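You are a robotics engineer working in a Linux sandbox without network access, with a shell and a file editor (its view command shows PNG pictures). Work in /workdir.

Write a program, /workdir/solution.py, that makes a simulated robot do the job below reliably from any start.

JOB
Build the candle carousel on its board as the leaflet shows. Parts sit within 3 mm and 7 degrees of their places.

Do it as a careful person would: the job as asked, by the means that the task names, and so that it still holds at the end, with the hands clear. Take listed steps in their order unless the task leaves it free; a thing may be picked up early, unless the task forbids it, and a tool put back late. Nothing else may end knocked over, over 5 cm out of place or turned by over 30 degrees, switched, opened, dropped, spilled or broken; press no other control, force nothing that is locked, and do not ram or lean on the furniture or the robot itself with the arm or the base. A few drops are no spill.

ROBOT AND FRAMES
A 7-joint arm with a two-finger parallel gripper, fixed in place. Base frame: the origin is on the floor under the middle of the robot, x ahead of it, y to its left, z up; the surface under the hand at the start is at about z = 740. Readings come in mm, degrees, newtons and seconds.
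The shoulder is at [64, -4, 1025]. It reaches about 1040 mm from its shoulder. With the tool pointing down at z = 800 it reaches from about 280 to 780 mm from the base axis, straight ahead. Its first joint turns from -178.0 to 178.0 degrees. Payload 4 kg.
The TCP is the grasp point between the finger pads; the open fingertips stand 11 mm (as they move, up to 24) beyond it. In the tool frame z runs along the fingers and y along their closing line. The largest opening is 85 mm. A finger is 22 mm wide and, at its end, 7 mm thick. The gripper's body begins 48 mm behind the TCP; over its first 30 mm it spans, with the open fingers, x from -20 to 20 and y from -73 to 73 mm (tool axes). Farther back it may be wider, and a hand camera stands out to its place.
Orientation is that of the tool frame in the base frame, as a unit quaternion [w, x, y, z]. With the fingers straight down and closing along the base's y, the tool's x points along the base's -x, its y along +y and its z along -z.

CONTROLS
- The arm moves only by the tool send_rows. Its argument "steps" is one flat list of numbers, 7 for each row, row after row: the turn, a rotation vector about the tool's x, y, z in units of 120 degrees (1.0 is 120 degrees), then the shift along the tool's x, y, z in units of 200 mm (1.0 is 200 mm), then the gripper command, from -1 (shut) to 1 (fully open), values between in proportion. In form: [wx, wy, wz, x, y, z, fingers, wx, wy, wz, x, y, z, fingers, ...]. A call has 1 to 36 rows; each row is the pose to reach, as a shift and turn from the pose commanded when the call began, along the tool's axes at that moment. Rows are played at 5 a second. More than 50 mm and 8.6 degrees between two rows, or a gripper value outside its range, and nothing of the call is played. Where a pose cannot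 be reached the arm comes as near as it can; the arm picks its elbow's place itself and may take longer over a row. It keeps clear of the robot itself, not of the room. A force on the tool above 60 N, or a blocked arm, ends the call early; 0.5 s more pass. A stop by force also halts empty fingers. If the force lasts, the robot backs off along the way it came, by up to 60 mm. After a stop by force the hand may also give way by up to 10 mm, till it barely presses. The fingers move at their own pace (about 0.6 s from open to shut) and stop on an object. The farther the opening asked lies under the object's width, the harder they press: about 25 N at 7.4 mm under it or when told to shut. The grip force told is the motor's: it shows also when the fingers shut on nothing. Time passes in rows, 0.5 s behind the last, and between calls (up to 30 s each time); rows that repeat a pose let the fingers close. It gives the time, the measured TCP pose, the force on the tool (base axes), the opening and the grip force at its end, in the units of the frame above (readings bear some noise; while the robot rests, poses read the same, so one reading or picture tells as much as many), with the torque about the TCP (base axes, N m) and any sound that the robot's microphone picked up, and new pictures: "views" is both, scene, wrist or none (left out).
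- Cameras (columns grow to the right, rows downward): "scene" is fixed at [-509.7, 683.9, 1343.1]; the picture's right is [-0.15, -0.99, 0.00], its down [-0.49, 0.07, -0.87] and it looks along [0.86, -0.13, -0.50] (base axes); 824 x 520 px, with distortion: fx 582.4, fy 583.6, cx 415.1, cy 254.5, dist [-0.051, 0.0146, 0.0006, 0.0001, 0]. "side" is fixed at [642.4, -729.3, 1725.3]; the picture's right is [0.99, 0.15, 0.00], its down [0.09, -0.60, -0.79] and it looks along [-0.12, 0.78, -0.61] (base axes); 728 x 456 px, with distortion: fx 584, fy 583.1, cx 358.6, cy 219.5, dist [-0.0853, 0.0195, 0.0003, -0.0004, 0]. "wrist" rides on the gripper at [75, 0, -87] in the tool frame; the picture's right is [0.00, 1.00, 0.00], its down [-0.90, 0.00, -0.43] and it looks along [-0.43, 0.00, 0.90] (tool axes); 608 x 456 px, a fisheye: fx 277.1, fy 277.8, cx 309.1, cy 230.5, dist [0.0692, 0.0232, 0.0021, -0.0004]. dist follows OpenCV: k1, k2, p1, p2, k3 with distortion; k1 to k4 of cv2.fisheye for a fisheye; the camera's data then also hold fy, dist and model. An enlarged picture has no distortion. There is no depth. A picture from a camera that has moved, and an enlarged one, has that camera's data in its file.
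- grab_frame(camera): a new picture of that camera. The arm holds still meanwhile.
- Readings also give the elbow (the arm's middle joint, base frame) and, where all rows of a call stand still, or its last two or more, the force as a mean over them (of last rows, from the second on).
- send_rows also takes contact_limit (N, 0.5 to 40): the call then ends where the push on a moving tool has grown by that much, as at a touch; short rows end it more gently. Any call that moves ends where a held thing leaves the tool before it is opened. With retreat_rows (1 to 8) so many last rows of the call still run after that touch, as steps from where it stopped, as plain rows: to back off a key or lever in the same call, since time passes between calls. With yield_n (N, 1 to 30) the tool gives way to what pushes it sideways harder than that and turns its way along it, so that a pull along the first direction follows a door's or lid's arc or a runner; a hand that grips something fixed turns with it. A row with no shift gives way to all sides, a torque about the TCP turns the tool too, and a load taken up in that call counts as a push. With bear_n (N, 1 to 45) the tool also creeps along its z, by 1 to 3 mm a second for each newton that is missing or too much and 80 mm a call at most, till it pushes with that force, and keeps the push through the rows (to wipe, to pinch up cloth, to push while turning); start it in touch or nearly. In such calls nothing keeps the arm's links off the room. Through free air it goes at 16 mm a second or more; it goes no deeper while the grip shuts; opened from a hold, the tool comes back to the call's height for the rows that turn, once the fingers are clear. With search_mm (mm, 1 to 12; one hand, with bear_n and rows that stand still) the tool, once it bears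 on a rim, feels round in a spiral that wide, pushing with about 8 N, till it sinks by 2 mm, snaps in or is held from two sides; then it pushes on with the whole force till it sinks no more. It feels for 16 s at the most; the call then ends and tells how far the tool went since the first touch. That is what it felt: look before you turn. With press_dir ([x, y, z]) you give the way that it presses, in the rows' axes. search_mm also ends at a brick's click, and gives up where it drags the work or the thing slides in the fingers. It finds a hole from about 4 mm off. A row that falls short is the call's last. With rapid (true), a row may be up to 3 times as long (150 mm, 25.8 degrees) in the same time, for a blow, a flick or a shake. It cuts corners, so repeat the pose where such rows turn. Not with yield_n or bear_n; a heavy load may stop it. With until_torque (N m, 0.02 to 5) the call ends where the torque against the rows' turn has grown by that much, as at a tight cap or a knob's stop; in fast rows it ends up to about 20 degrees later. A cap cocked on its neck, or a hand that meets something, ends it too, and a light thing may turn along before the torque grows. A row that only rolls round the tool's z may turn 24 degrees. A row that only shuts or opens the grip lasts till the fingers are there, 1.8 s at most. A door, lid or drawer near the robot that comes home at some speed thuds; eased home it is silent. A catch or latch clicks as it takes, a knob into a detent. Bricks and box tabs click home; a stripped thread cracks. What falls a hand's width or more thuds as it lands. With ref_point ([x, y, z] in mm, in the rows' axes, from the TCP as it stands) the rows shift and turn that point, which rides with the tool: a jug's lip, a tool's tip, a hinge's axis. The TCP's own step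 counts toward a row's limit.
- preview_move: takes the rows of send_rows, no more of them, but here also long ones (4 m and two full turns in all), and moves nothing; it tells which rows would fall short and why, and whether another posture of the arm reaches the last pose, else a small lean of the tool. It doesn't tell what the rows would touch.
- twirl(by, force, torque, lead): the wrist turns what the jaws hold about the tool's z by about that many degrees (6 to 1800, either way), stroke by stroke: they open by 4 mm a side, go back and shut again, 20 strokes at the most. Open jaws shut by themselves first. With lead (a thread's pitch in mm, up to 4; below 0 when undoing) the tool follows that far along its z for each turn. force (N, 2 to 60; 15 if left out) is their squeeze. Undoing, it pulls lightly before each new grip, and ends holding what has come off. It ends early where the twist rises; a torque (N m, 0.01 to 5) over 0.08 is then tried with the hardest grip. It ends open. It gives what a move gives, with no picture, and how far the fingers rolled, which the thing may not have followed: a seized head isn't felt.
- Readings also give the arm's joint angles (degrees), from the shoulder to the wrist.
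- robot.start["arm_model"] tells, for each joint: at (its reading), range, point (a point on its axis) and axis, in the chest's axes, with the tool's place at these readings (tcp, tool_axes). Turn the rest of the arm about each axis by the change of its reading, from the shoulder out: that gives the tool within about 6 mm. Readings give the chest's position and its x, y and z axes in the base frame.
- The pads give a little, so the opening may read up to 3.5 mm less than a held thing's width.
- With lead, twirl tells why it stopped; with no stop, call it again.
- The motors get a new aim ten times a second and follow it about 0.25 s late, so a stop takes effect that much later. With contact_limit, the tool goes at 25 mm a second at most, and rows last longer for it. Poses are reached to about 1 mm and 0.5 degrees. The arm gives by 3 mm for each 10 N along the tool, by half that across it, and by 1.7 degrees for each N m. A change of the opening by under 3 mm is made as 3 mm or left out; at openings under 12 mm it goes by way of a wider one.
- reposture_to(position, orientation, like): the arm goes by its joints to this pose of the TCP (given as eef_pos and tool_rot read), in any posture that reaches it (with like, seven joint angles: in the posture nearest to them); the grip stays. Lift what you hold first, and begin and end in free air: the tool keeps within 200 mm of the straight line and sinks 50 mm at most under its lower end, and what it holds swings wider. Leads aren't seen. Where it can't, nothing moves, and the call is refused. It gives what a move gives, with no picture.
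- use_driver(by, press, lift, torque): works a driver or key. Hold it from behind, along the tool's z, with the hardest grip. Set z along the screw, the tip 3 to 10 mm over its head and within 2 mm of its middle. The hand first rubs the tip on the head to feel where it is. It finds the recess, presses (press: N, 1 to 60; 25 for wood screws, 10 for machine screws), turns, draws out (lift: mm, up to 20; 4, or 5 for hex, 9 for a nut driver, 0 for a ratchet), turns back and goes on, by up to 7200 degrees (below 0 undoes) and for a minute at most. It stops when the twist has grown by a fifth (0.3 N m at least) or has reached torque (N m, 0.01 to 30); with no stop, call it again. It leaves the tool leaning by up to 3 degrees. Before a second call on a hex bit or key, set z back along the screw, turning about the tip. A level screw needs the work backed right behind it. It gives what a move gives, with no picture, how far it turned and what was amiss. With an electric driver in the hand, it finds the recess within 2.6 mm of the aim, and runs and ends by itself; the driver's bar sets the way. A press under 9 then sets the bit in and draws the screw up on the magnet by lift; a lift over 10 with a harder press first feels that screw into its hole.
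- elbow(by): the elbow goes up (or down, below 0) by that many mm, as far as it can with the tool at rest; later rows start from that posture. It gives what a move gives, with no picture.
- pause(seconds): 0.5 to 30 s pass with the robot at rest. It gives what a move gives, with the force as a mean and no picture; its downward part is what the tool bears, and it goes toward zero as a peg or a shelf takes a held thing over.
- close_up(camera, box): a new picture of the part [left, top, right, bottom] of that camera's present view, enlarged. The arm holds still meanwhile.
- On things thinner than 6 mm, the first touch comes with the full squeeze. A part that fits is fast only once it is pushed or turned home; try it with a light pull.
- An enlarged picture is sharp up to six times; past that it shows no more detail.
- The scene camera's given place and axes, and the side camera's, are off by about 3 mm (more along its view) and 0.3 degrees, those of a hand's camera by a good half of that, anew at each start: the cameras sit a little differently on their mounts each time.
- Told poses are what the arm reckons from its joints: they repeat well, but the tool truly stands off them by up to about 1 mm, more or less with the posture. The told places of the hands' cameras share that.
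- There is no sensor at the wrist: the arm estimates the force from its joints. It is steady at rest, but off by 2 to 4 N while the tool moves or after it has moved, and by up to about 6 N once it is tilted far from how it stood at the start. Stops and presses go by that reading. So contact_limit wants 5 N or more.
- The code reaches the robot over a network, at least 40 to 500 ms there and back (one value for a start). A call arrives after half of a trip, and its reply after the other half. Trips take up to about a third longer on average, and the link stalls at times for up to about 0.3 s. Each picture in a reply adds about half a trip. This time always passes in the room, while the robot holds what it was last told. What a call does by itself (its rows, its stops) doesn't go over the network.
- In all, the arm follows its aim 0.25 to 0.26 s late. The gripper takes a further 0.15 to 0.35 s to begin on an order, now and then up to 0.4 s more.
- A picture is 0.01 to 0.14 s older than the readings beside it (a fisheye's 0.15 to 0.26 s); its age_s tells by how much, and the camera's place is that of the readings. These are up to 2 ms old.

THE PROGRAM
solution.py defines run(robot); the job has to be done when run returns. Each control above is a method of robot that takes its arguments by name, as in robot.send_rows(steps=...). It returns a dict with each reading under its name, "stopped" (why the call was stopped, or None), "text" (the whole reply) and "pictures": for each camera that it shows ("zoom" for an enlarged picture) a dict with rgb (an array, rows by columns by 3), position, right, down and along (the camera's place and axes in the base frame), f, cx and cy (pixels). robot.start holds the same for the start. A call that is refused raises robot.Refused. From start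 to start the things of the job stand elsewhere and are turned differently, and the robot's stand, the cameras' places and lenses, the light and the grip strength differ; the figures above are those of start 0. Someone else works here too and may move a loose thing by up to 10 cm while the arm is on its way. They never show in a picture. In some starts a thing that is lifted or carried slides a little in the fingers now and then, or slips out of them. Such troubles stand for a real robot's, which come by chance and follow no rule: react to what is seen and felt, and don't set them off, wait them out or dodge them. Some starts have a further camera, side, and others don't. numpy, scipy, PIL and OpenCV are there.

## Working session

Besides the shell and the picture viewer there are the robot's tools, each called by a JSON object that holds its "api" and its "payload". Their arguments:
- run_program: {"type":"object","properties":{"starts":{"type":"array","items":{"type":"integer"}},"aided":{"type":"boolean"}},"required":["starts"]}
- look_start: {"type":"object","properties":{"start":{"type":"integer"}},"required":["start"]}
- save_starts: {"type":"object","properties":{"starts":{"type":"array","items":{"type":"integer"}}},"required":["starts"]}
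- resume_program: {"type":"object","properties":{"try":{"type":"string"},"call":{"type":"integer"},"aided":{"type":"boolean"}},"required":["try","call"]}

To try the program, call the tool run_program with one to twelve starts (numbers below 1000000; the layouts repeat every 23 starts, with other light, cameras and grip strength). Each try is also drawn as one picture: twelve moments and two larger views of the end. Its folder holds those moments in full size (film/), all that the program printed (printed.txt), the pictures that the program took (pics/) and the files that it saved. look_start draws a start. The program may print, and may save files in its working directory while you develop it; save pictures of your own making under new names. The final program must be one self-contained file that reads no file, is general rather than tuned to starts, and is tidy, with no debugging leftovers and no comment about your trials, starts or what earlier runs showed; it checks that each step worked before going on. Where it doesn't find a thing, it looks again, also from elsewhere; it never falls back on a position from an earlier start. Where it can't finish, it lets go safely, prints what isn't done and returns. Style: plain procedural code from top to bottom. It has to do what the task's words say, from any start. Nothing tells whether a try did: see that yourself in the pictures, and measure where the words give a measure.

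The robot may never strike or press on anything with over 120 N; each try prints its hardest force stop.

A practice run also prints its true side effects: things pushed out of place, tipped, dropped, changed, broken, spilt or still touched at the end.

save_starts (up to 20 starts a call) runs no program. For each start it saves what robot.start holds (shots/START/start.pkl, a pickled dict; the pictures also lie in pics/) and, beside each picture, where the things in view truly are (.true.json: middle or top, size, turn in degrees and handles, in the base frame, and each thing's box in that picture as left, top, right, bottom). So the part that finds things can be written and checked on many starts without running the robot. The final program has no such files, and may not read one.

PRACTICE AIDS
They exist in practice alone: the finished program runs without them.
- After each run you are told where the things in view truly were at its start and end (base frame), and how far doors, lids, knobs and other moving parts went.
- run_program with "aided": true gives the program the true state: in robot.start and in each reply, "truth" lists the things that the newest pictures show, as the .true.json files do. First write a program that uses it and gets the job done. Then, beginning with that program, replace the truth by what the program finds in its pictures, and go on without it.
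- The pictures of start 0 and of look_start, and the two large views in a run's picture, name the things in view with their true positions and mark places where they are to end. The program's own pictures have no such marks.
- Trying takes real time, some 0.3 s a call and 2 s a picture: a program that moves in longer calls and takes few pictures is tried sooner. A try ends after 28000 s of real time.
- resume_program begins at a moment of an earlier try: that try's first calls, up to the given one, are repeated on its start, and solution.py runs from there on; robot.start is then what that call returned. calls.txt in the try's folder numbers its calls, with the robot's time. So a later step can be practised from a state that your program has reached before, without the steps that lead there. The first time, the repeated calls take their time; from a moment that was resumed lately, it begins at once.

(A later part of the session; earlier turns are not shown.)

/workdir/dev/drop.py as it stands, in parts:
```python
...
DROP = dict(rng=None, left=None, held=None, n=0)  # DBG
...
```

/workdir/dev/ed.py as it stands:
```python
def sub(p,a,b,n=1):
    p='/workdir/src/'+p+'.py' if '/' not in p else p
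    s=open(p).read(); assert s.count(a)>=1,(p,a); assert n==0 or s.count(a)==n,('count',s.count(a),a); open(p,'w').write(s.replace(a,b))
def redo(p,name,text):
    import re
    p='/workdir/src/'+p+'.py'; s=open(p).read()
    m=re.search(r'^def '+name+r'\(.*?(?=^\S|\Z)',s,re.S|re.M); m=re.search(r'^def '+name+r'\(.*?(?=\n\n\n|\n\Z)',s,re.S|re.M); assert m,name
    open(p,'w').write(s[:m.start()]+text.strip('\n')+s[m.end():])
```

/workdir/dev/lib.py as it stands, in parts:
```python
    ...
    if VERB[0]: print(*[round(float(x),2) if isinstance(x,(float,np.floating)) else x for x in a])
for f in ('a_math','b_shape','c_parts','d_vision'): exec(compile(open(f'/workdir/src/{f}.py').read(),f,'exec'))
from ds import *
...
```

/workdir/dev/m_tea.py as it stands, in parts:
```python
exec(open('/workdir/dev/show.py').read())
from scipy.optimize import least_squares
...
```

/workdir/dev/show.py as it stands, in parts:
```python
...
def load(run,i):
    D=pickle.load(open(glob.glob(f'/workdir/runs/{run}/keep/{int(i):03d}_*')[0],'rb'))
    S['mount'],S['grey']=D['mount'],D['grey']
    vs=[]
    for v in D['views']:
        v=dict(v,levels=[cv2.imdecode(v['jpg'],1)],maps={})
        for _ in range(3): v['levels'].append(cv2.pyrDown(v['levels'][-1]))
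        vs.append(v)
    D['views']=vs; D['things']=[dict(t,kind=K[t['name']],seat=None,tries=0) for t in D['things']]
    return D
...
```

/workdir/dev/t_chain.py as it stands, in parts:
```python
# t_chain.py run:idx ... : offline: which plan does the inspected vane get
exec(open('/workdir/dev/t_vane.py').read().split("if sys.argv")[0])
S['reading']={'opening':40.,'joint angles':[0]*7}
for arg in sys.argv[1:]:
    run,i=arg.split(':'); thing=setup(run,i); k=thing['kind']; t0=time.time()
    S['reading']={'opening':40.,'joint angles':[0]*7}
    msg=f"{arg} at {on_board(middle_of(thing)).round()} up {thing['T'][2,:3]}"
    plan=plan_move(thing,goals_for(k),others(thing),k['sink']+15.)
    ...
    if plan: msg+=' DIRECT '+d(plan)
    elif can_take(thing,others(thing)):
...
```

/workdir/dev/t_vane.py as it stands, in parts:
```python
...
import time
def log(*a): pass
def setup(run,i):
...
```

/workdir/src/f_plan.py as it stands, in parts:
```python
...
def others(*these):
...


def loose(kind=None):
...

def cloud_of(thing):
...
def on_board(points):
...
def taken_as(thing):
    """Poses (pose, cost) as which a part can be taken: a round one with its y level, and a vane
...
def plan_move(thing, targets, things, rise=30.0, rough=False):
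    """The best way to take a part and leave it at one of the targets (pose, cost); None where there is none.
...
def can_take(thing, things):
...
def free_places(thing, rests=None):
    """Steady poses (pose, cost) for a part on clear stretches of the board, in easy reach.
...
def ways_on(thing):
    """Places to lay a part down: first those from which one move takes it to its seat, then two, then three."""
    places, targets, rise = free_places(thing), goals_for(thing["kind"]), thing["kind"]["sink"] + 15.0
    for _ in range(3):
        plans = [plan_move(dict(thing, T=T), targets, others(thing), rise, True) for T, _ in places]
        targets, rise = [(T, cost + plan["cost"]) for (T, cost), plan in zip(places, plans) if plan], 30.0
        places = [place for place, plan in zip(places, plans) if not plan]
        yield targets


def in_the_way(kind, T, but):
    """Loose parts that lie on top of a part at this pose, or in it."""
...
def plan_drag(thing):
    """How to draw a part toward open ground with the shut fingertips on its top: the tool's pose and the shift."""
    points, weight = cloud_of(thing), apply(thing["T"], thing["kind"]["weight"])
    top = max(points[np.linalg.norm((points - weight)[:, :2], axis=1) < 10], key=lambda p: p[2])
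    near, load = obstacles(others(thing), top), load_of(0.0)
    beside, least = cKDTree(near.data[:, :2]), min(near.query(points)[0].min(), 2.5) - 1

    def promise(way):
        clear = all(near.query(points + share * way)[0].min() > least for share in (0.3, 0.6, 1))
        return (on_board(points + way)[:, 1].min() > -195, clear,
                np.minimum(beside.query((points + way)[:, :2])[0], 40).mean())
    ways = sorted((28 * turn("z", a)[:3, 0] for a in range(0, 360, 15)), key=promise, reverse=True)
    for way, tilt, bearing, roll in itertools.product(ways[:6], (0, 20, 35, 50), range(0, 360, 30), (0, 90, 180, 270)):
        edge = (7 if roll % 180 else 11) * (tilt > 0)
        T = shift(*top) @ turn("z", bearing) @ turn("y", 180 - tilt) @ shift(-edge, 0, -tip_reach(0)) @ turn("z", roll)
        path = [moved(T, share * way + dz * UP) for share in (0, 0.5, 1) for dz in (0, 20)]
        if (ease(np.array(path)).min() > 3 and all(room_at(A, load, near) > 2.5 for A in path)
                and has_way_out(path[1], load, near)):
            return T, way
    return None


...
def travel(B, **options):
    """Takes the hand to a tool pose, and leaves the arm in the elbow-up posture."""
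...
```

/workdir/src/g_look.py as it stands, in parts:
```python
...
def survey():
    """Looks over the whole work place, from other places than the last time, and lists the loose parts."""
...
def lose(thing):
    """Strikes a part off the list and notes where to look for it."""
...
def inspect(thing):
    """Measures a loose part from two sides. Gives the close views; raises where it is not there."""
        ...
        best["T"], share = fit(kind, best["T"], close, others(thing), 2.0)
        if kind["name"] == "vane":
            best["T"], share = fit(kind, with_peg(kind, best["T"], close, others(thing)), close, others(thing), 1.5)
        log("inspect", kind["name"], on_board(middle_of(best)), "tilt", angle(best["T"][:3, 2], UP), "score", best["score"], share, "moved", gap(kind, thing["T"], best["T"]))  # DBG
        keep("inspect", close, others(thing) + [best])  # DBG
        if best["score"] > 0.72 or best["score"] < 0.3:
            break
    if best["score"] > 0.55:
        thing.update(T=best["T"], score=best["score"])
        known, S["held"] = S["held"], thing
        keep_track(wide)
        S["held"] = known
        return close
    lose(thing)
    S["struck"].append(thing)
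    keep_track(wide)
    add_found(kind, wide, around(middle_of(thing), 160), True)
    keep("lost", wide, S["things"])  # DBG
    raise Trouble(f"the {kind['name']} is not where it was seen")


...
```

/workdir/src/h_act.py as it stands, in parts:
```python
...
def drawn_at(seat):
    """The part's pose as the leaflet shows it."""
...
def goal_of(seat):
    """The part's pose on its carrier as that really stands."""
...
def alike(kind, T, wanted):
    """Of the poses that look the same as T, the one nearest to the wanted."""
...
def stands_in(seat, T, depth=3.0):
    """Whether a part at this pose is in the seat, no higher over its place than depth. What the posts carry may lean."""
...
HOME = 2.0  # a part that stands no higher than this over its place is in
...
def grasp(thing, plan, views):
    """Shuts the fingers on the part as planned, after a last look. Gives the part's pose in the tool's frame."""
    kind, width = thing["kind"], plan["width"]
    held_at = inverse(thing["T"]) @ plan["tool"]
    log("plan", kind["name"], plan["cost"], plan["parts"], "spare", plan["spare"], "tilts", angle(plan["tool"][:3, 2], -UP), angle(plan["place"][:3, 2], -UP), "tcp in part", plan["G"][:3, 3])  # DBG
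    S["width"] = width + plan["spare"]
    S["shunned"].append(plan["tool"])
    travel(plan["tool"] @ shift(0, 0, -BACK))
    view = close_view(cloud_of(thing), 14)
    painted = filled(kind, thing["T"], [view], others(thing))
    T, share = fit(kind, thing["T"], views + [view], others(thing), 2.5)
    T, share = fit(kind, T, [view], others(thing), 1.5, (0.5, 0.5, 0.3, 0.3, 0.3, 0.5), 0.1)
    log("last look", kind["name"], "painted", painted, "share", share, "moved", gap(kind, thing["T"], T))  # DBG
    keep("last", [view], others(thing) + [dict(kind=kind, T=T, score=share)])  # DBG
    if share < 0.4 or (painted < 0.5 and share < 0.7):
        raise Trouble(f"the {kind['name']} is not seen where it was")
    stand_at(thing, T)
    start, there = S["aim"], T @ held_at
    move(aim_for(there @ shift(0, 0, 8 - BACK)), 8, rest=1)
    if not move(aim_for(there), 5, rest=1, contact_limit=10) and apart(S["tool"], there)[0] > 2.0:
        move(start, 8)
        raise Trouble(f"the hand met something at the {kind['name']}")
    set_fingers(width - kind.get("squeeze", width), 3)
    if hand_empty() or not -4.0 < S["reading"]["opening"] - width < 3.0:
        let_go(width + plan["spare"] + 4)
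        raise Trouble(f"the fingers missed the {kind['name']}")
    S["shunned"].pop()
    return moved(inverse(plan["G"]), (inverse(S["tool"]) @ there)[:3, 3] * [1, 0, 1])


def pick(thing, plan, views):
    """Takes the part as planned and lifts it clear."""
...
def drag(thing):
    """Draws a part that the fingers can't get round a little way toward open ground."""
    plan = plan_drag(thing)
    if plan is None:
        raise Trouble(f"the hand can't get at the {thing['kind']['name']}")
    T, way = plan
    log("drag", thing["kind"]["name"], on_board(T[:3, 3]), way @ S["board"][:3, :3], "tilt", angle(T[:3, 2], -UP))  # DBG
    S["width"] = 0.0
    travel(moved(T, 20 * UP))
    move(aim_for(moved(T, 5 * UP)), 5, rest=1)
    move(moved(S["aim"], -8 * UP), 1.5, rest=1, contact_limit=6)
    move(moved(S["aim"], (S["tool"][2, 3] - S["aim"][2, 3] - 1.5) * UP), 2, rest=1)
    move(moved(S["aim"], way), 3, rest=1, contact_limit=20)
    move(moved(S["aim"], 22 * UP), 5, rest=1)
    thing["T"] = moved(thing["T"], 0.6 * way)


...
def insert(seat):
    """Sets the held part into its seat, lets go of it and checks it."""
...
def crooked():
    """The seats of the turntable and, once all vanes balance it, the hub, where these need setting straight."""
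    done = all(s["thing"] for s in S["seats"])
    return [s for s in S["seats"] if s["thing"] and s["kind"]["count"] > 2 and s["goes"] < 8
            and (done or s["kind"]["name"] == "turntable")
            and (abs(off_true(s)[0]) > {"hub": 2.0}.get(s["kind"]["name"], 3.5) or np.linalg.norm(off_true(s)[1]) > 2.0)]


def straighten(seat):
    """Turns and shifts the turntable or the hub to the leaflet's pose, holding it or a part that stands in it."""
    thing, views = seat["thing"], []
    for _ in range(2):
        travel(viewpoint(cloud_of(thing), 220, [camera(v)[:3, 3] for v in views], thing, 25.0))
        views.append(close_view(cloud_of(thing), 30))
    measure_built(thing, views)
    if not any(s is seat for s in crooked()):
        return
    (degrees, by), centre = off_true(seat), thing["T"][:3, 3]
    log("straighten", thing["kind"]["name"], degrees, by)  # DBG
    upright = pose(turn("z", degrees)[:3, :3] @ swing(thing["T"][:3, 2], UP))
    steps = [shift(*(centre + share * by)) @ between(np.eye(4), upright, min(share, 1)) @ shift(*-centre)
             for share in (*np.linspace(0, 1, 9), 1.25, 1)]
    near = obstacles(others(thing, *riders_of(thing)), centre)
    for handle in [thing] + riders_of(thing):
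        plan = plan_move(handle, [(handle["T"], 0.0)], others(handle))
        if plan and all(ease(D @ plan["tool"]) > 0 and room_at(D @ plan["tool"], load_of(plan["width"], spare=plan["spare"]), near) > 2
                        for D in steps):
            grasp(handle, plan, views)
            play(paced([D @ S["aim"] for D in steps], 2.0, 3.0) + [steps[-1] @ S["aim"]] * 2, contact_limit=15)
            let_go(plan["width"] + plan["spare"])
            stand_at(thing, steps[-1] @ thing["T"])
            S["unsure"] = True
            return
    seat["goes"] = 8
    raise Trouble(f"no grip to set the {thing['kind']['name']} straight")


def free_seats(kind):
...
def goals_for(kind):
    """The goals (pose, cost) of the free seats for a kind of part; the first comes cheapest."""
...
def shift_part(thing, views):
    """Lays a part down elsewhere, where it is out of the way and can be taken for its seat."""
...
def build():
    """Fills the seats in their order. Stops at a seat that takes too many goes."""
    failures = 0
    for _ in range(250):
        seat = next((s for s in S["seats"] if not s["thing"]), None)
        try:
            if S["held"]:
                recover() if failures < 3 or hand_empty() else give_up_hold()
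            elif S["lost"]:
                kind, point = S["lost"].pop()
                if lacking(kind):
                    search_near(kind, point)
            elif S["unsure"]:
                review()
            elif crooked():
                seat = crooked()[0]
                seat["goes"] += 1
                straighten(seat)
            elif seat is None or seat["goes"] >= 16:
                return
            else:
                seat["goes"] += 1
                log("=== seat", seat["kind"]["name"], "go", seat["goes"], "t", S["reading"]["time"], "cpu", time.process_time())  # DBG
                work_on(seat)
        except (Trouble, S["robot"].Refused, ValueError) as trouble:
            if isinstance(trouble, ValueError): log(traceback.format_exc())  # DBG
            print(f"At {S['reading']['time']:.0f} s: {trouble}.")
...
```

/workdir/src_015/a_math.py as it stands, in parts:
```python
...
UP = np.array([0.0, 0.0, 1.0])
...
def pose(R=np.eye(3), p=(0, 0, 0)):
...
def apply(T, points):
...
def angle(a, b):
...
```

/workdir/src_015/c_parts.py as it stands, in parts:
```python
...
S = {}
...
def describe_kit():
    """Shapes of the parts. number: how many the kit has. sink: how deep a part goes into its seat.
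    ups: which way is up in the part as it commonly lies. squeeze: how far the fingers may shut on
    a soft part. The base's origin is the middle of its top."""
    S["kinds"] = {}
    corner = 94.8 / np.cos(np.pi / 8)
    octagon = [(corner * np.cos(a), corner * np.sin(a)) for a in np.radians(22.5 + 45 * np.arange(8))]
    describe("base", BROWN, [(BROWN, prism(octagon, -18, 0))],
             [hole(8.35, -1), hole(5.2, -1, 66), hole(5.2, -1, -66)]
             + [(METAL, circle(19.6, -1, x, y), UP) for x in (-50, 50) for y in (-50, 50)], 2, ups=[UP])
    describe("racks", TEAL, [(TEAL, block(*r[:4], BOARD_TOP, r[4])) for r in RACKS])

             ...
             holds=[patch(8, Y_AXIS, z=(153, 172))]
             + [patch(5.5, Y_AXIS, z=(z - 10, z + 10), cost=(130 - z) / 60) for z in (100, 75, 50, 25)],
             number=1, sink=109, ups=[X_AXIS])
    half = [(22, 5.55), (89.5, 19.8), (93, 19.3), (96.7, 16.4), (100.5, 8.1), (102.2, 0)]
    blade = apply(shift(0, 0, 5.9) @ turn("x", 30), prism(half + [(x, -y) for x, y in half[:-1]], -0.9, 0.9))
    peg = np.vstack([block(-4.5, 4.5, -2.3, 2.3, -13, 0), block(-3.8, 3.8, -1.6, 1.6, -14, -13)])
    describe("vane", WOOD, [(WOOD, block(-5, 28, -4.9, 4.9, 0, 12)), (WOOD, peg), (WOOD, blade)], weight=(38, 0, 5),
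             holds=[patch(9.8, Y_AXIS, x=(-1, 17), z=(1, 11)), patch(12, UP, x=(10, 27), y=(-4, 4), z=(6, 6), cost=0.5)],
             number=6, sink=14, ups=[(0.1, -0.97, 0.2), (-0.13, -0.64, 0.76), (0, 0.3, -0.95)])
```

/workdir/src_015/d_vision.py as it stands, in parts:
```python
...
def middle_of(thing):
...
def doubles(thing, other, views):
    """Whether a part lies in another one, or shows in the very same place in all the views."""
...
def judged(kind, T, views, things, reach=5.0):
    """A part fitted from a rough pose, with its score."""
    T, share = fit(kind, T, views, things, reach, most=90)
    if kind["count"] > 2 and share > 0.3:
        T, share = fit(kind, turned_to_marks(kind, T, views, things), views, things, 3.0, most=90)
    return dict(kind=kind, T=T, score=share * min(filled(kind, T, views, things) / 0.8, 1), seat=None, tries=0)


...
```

View /workdir/v/s.png

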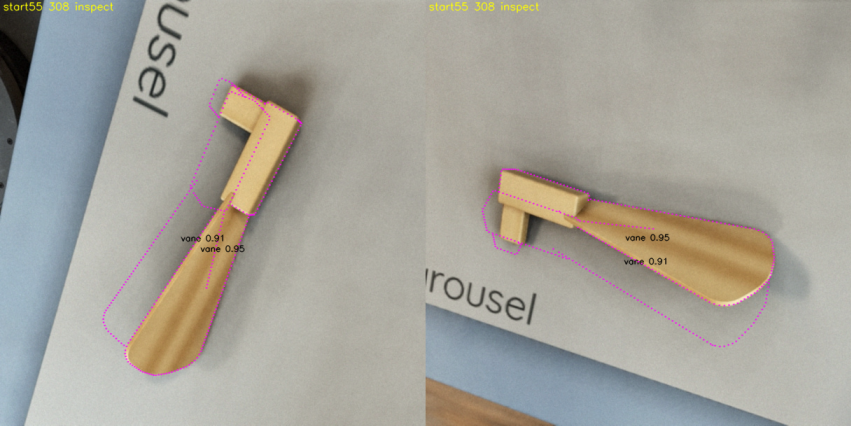

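```bash
cd /workdir && grep -n -E "^found vane|DROP vane|TROUBLE the vane|not in its|kept.*(search|survey)|^laid|^inspect vane|^insert" runs/015_start55/log.txt | cut -c1-230 | awk -F: '$1>0' | sed -n '/DROP vane \[-126/,/not in its/p' | cut -d: -f2- | sed 's/ moved.*//' | cut -c1-200
```

```text
DROP vane [-126.   81.  218.] tilt 4.12 t 1163.6
TROUBLE the vane has slipped out of the fingers
found vane True [(array([-148.,   75.,    1.]), np.float64(0.91)), (array([-302.,  124.,   -7.]), np.float64(0.67)), (array([-212.,  125.,   -5.]), np.float64(0.56))]
   kept 174 search
inspect vane [-173.97   82.5    -0.66] tilt 1.57 score 0.89 0.91
DROP vane [ 69. -16. 224.] tilt 0.55 t 1268.4
TROUBLE the vane has slipped out of the fingers
found vane True [(array([110., -10.,   5.]), np.float64(0.96)), (array([113., -19.,  14.]), np.float64(0.59))]
   kept 200 search
inspect vane [109.66 -10.77   5.24] tilt 79.59 score 0.89 0.91
laid vane 1.85
inspect vane [-147.79   72.5     1.85] tilt 92.05 score 0.91 0.93
laid vane 0.85
inspect vane [195.68 -84.06  -7.18] tilt 80.33 score 0.88 0.91
DROP vane [196. -84.  23.] tilt 80.28 t 1495.3
TROUBLE the vane has slipped out of the fingers
found vane True [(array([189., -82.,  -8.]), np.float64(0.94))]
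   kept 232 search
inspect vane [189.75 -82.48  -7.12] tilt 80.45 score 0.89 0.9
DROP vane [ 216. -119.  118.] tilt 81.6 t 1586.8
TROUBLE the vane has slipped out of the fingers
found vane True [(array([ 214., -100.,   -8.]), np.float64(0.96)), (array([474.,  64., -16.]), np.float64(0.66))]
   kept 257 search
inspect vane [-216.95   81.41   -1.39] tilt 2.21 score 0.97 0.98
DROP vane [ 63.  33. 228.] tilt 0.65 t 1681.1
TROUBLE the vane has slipped out of the fingers
found vane True [(array([-197., -117.,   -9.]), np.float64(0.92)), (array([76., 44.,  5.]), np.float64(0.91))]
   kept 283 search
inspect vane [-197.06 -117.11   -7.19] tilt 80.7 score 0.95 0.95
found vane True []
not in its place vane [-196.19 -125.71  -10.49] -1
```

```bash
cd /workdir && cat > /tmp/t1.py <<'EOF'
import sys; sys.argv=['x']
exec(open('/workdir/dev/t_vane.py').read().split("if sys.argv")[0])
thing=setup('015_start61',269); k=thing['kind']
S['reading']={'opening':40.,'joint angles':[0]*7}
def d(p): return f"cost {p['cost']:.1f} parts {np.round(p['parts'],1)} w {p['width']} tilts {angle(p['tool'][:3,2],-UP):.0f} {angle(p['place'][:3,2],-UP):.0f} tcp {p['G'][:3,3].round()}" if p else None
print([r[2,:3] for r in k['rests']])
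print(d(plan_move(thing,taken_as(thing),others(thing))))
pl=free_places(thing)
ups={}
for T,c in pl: ups.setdefault(tuple(T[2,:3].round(1)),[]).append((T,c))
for u,ts in ups.items(): print('from here to',u,len(ts),d(plan_move(thing,ts,others(thing))))
same=free_places(thing,[pose(thing['T'][:3,:3])])
print('same',d(plan_move(thing,same,others(thing))))
for u,ts in ups.items():
    print('from open to',u,[ (lambda p: p and round(p['cost'],1))(plan_move(dict(thing,T=T),ts,others(thing),30.,True)) for T,_ in same])
for u,ts in ups.items():
    print('seat from',u,[ (lambda p: p and d(p))(plan_move(dict(thing,T=T),goals_for(k),others(thing),29.,True)) for T,_ in ts[:8:2]])
EOF
python /tmp/t1.py
```

```text
[array([1., 0., 0.]), array([0.14, 0.97, 0.2 ]), array([ 0.13, -0.86, -0.5 ]), array([ 0.1 , -0.97,  0.2 ]), array([0.  , 0.52, 0.85]), array([-0.  ,  0.21, -0.98]), array([ 0.  , -0.88,  0.48]), array([-0.07,  0.41, -0.91]), array([-0.13, -0.64,  0.76])]
cost 1.0 parts [0.9 0.1 0.1] w 12 tilts 7 7 tcp [19. 22.  6.]
from here to (np.float64(1.0), np.float64(0.0), np.float64(0.0)) 8 None
from here to (np.float64(0.1), np.float64(-1.0), np.float64(0.2)) 8 None
from here to (np.float64(-0.0), np.float64(0.2), np.float64(-1.0)) 8 None
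from here to (np.float64(-0.1), np.float64(0.4), np.float64(-0.9)) 8 None
from here to (np.float64(-0.1), np.float64(-0.6), np.float64(0.8)) 8 None
same cost 3.5 parts [0.8 0.2 2.5] w 12 tilts 8 8 tcp [24. 20.  6.]
from open to (np.float64(1.0), np.float64(0.0), np.float64(0.0)) [np.float64(6.9), np.float64(6.2), np.float64(7.1), np.float64(6.8), np.float64(6.9), np.float64(9.7), np.float64(7.0), np.float64(6.8)]
from open to (np.float64(0.1), np.float64(-1.0), np.float64(0.2)) [None, None, None, None, None, None, None, None]
from open to (np.float64(-0.0), np.float64(0.2), np.float64(-1.0)) [None, None, None, None, None, None, None, None]
from open to (np.float64(-0.1), np.float64(0.4), np.float64(-0.9)) [None, None, None, None, None, None, None, None]
from open to (np.float64(-0.1), np.float64(-0.6), np.float64(0.8)) [None, None, None, None, None, None, None, None]
seat from (np.float64(1.0), np.float64(0.0), np.float64(0.0)) ['cost 5.1 parts [1.7 1.4 2.1] w 9.8 tilts 45 44 tcp [24.  0. 22.]', 'cost 6.3 parts [2.1 1.4 2.8] w 9.8 tilts 30 59 tcp [28.  0. 23.]', 'cost 5.6 parts [2.  2.3 1.3] w 9.8 tilts 45 44 tcp [26.  0. 24.]', 'cost 5.5 parts [2.1 0.6 2.8] w 9.8 tilts 30 59 tcp [28.  0. 23.]']
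seat from (np.float64(0.1), np.float64(-1.0), np.float64(0.2)) [None, None, None, None]
seat from (np.float64(-0.0), np.float64(0.2), np.float64(-1.0)) [None, None, None, None]
seat from (np.float64(-0.1), np.float64(0.4), np.float64(-0.9)) [None, None, None, None]
seat from (np.float64(-0.1), np.float64(-0.6), np.float64(0.8)) ['cost 2.9 parts [0.5 2.2 0.2] w 9.8 tilts 29 1 tcp [ 8.  0. 31.]', 'cost 1.8 parts [0.5 1.1 0.2] w 9.8 tilts 41 1 tcp [ 8.  0. 31.]', 'cost 2.6 parts [0.6 1.7 0.3] w 9.8 tilts 46 14 tcp [15.  0. 30.]', 'cost 1.8 parts [0.5 1.1 0.2] w 9.8 tilts 41 1 tcp [ 8.  0. 31.]']
```

```bash
cd /workdir && cat dev/ed.py dev/drop.py dev/dbg.py build.py
```

```text
def sub(p,a,b,n=1):
    p='/workdir/src/'+p+'.py' if '/' not in p else p
    s=open(p).read(); assert s.count(a)>=1,(p,a); assert n==0 or s.count(a)==n,('count',s.count(a),a); open(p,'w').write(s.replace(a,b))
def redo(p,name,text):
    import re
    p='/workdir/src/'+p+'.py'; s=open(p).read()
    m=re.search(r'^def '+name+r'\(.*?(?=^\S|\Z)',s,re.S|re.M); m=re.search(r'^def '+name+r'\(.*?(?=\n\n\n|\n\Z)',s,re.S|re.M); assert m,name
    open(p,'w').write(s[:m.start()]+text.strip('\n')+s[m.end():])
import random  # DBG
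_play = play  # DBG
DROP = dict(rng=None, left=None, held=None, n=0)  # DBG
def play(poses, **options):  # DBG
    if DROP['rng'] is None: DROP['rng'] = random.Random(int(1000 * S['robot'].start['joint angles'][0] + S['mount'][0, 3] * 1e4) + DROP_SEED)  # DBG
    if S['held'] is not DROP['held']:  # DBG
        DROP['held'] = S['held']  # DBG
        DROP['left'] = DROP['rng'].randint(3, 40) if S['held'] and DROP['rng'].random() < DROP_P.get(S['held']['kind']['name'], 0.3) else None  # DBG
    if S['held'] and DROP['left'] is not None and 'contact_limit' not in options and S['width'] < S['hold']:  # DBG
        if DROP['left'] < len(poses):  # DBG
            k, width = DROP['left'], S['width']; DROP['left'] = None  # DBG
            if k: _play(poses[:k])  # DBG
            T = S['tool'] @ S['grip']; DROP['n'] += 1  # DBG
            log('DROP', S['held']['kind']['name'], on_board(apply(T, S['held']['kind']['shape']['middle'])).round(), 'tilt', angle(T[:3, 2], UP), 't', S['reading']['time'])  # DBG
            S['width'] = min(85, S['hold'] + 8); _play([S['aim']] * 5)  # DBG
            S['width'] = width; _play([S['aim']] * 5)  # DBG
            return False  # DBG
        DROP['left'] -= len(poses)  # DBG
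    return _play(poses, **options)  # DBG
MOST_TROUBLES = 22  # DBG
DROP_SEED = 1  # DBG
DROP_P = dict(tealight=0.2, turntable=0.4, tree=0.12, post=0.25, beam=0.4, spindle=0.35, hub=0.4, vane=0.25)  # DBG
import time, pickle, os, traceback  # DBG
QUIET = ('time','eef_pos','tool_rot','wrist_force','mean force','moment','opening','grasp_force','joint angles','elbow','chest position','chest axes',"joints allow a turn about the tool's z of")  # DBG
np.set_printoptions(suppress=True, precision=2, linewidth=250)  # DBG
LOG = []  # DBG
def log(*a):  # DBG
    if not LOG: LOG.append(open('log.txt', 'w'))  # DBG
    print(*[round(float(x), 2) if isinstance(x, (float, np.floating)) else tuple(round(float(y), 2) for y in x) if isinstance(x, tuple) else x for x in a], file=LOG[0], flush=True)  # DBG
KEPT = [0]  # DBG
def keep(tag, views, things):  # DBG
    os.makedirs('keep', exist_ok=True); KEPT[0] += 1  # DBG
    vs = [dict({k: v[k] for k in ('told','tool','opening','f','centre','size','bend')}, jpg=cv2.imencode('.jpg', v['levels'][0], [1, 96, cv2.IMWRITE_JPEG_SAMPLING_FACTOR, cv2.IMWRITE_JPEG_SAMPLING_FACTOR_444])[1]) for v in views]  # DBG
    ts = [dict(name=t['kind']['name'], T=t['T'], score=t.get('score', 1), seated=t.get('seat') is not None) for t in things]  # DBG
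    pickle.dump(dict(tag=tag, views=vs, things=ts, mount=S['mount'], grey=S['grey'], base=S.get('board'), room=S['room'][::3], grip=S.get('grip'), arm=S['arm'], eye=S['eye'], aim=S['aim']), open(f'keep/{KEPT[0]:03d}_{tag}.pkl', 'wb'))  # DBG
    log('   kept', KEPT[0], tag)  # DBG
MOST_TROUBLES = 16  # DBG
import glob,sys
src=''.join(open(f).read() for f in sorted(glob.glob('/workdir/src/*.py')))
if 'final' in sys.argv: src=''.join(l for l in src.splitlines(True) if not l.rstrip().endswith('# DBG'))
else: src+='\n\n'+open('/workdir/dev/dbg.py').read()
if 'drop' in sys.argv: src+='\n\n'+open('/workdir/dev/drop.py').read()
open(sys.argv[2] if len(sys.argv)>2 else '/workdir/solution.py','w').write(src); compile(src,'s','exec'); print(len(src.splitlines()),'lines')
```

```bash
cd /workdir && cat > /tmp/e.py <<'EOF'
exec(open('/workdir/dev/ed.py').read())
redo('h_act','work_on','''
def make_room(thing):
    """Clears away a neighbour of a part that the hand can't get at, or else draws the part itself aside."""
    near = sorted((cKDTree(cloud_of(t)).query(middle_of(thing))[0], k, t) for k, t in enumerate(loose()) if t is not thing)
    near = [t for distance, _, t in near if distance < 130] * (not can_take(thing, others(thing)))
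    near = [t for t in near if can_take(thing, others(thing, t))] or near * can_take(thing, others(thing, *near))
    if not any(shift_part(t, inspect(t)) for t in near):
        drag(thing)


def work_on(seat):
    """One step toward filling a seat: finding a part, clearing the way, turning the part or setting it in.
    Parts near the base come first, since the carousel grows over them; awkward ones are put off."""
    kind = seat["kind"]
    if not loose(kind):
        seat["goes"] += 4
        survey()
        return
    thing = min(loose(kind), key=lambda t: (t["tries"] // 4, bool(in_the_way(kind, t["T"], t)), t["score"] < 0.55,
                                            not t["tries"], kind["name"] == "tree" and t["T"][2, 2] > 0.7,
                                            np.linalg.norm(on_board(middle_of(t))[:2])))
    thing["tries"] += 1
    cover = in_the_way(kind, thing["T"], thing) + in_the_way(kind, goal_of(seat), thing)
    if cover and shift_part(cover[0], inspect(cover[0])):
        return
    views = inspect(thing)
    for home in free_seats(kind):
        if stands_in(home, thing["T"], HOME):
            home["thing"], S["unsure"] = thing, True
            thing.update(seat=home, T=alike(kind, thing["T"], drawn_at(home)))
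            log("FELL IN", kind["name"])  # DBG
            return
    if thing["misses"] > 1 and thing["T"][2, 2] < 0.97:
        drag(thing)
        return
    goals = [(T, cost + 30.0 * bool(cost and in_the_way(kind, T, thing))) for T, cost in goals_for(kind)]
    plan = plan_move(thing, goals, others(thing), kind["sink"] + 15.0)
    if plan:
        pick(thing, plan, views)
        insert(free_seats(kind)[plan["target"]])
    elif not shift_part(thing, views):
        if any(t["tries"] < 4 for t in loose(kind) if t is not thing):
            thing["tries"] += 4
        else:
            make_room(thing)
''')
sub('h_act','''    S["shunned"].append(plan["tool"])
    travel(''','''    S["shunned"].append(plan["tool"])
    thing["misses"] += 1
    travel(''')
sub('h_act','''    S["shunned"].pop()
''','''    S["shunned"].pop()
    thing["misses"] = 0
''')
sub('h_act','''    plan = plan_drag(thing)
    if plan is None:''','''    plan, thing["misses"] = plan_drag(thing), 0
    if plan is None:''')
sub('h_act','range(250)','range(400)')
sub('h_act','seat["goes"] >= 16','seat["goes"] >= 24')
sub('d_vision','seat=None, tries=0)','seat=None, tries=0, misses=0)')
sub('f_plan','''    """Places to lay a part down: first those from which one move takes it to its seat, then two, then three."""''',
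'''    """Places to lay a part down: first those from which one move takes it to its seat, then two, then three;
    last any clear place for it as it lies."""''')
sub('f_plan','''        yield targets
''','''        yield targets
    yield free_places(thing, [pose(thing["T"][:3, :3])])
''')
sub('f_plan','''    points, weight = cloud_of(thing), apply(thing["T"], thing["kind"]["weight"])
    top = max(points[np.linalg.norm((points - weight)[:, :2], axis=1) < 10], key=lambda p: p[2])
''','''    points, firm = cloud_of(thing), apply(thing["T"], thing["kind"].get("firm", thing["kind"]["weight"]))
    top = max(points[np.linalg.norm((points - firm)[:, :2], axis=1) < 7], key=lambda p: p[2])
''')
sub('c_parts','number=6, sink=14, ups=','number=6, sink=14, firm=np.array([14, 0, 6]), ups=')
sub('c_parts','''    a soft part. The base's origin''','''    a soft part. firm: where a part bears a fingertip without tipping. The base's origin''')
sub('g_look','''        thing.update(T=best["T"], score=best["score"])
''','''        thing.update(T=best["T"], score=best["score"])
        for twin in loose(kind):
            if twin is not thing and doubles(twin, thing, close):
                log("TWIN", kind["name"])  # DBG
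                lose(twin)
''')
sub('/workdir/dev/show.py','seat=None,tries=0)','seat=None,tries=0,misses=0)')
sub('/workdir/dev/drop.py',"DROP_P = dict(tealight=0.2, turntable=0.4, tree=0.12, post=0.25, beam=0.4, spindle=0.35, hub=0.4, vane=0.25)","DROP_P = dict(tealight=0.06, turntable=0.1, tree=0.06, post=0.1, beam=0.1, spindle=0.1, hub=0.1, vane=0.25)")
sub('/workdir/dev/drop.py',"DROP['left'] = DROP['rng'].randint(3, 40) if S['held'] and","DROP['left'] = DROP['rng'].randint(3, 40) if S['held'] and DROP['n'] < 4 and")
EOF
python /tmp/e.py && grep -n "dict(kind=" src/*.py | grep -v DBG | cut -c1-170; python build.py drop; python dev/t_chain.py 015_start61:269
```

```text
src/d_vision.py:389:    return dict(kind=kind, T=T, score=share * min(filled(kind, T, views, things) / 0.8, 1), seat=None, tries=0, misses=0)
src/f_plan.py:50:    return [dict(kind=seat["kind"], T=goal_of(seat)) for seat in S["seats"]
src/g_look.py:69:    base = dict(kind=kind, T=T if T[:3, 1] @ (top - S["arm"]["shoulder"]) > 0 else T @ turn("z", 180), seat=None)
src/g_look.py:75:    S["base"], S["board"], S["things"] = base, base["T"], [base, dict(kind=S["kinds"]["racks"], T=base["T"], seat=None)]
src/h_act.py:11:        seats.append(dict(kind=S["kinds"][name], on=on, T=T, pins=[on, *pins], thing=None, goes=0))
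2294 lines
015_start61:269 at [-112.  125.   -6.] up [0.13 0.99 0.03] VIA3 up [0.13 0.99 0.03] cost 3.5 parts [0.8 0.2 2.5] w 12 tilts 8 8 tcp [24. 20.  6.] [9s]
```

```bash
cd /workdir && cat > /tmp/e.py <<'EOF'
exec(open('/workdir/dev/ed.py').read())
sub('h_act','thing=None, goes=0))','thing=None, goes=0, trims=0))')
sub('h_act','s["kind"]["count"] > 2 and s["goes"] < 8','s["kind"]["count"] > 2 and s["trims"] < 7')
sub('h_act','''    seat["goes"] = 8
''','''    seat["trims"] += 3
''')
sub('h_act','''                seat["goes"] += 1
                straighten(seat)''','''                seat["trims"] += 1
                straighten(seat)''')
EOF
python /tmp/e.py && python build.py drop && rm -rf src_016 && cp -r src src_016
```

```text
2294 lines
```

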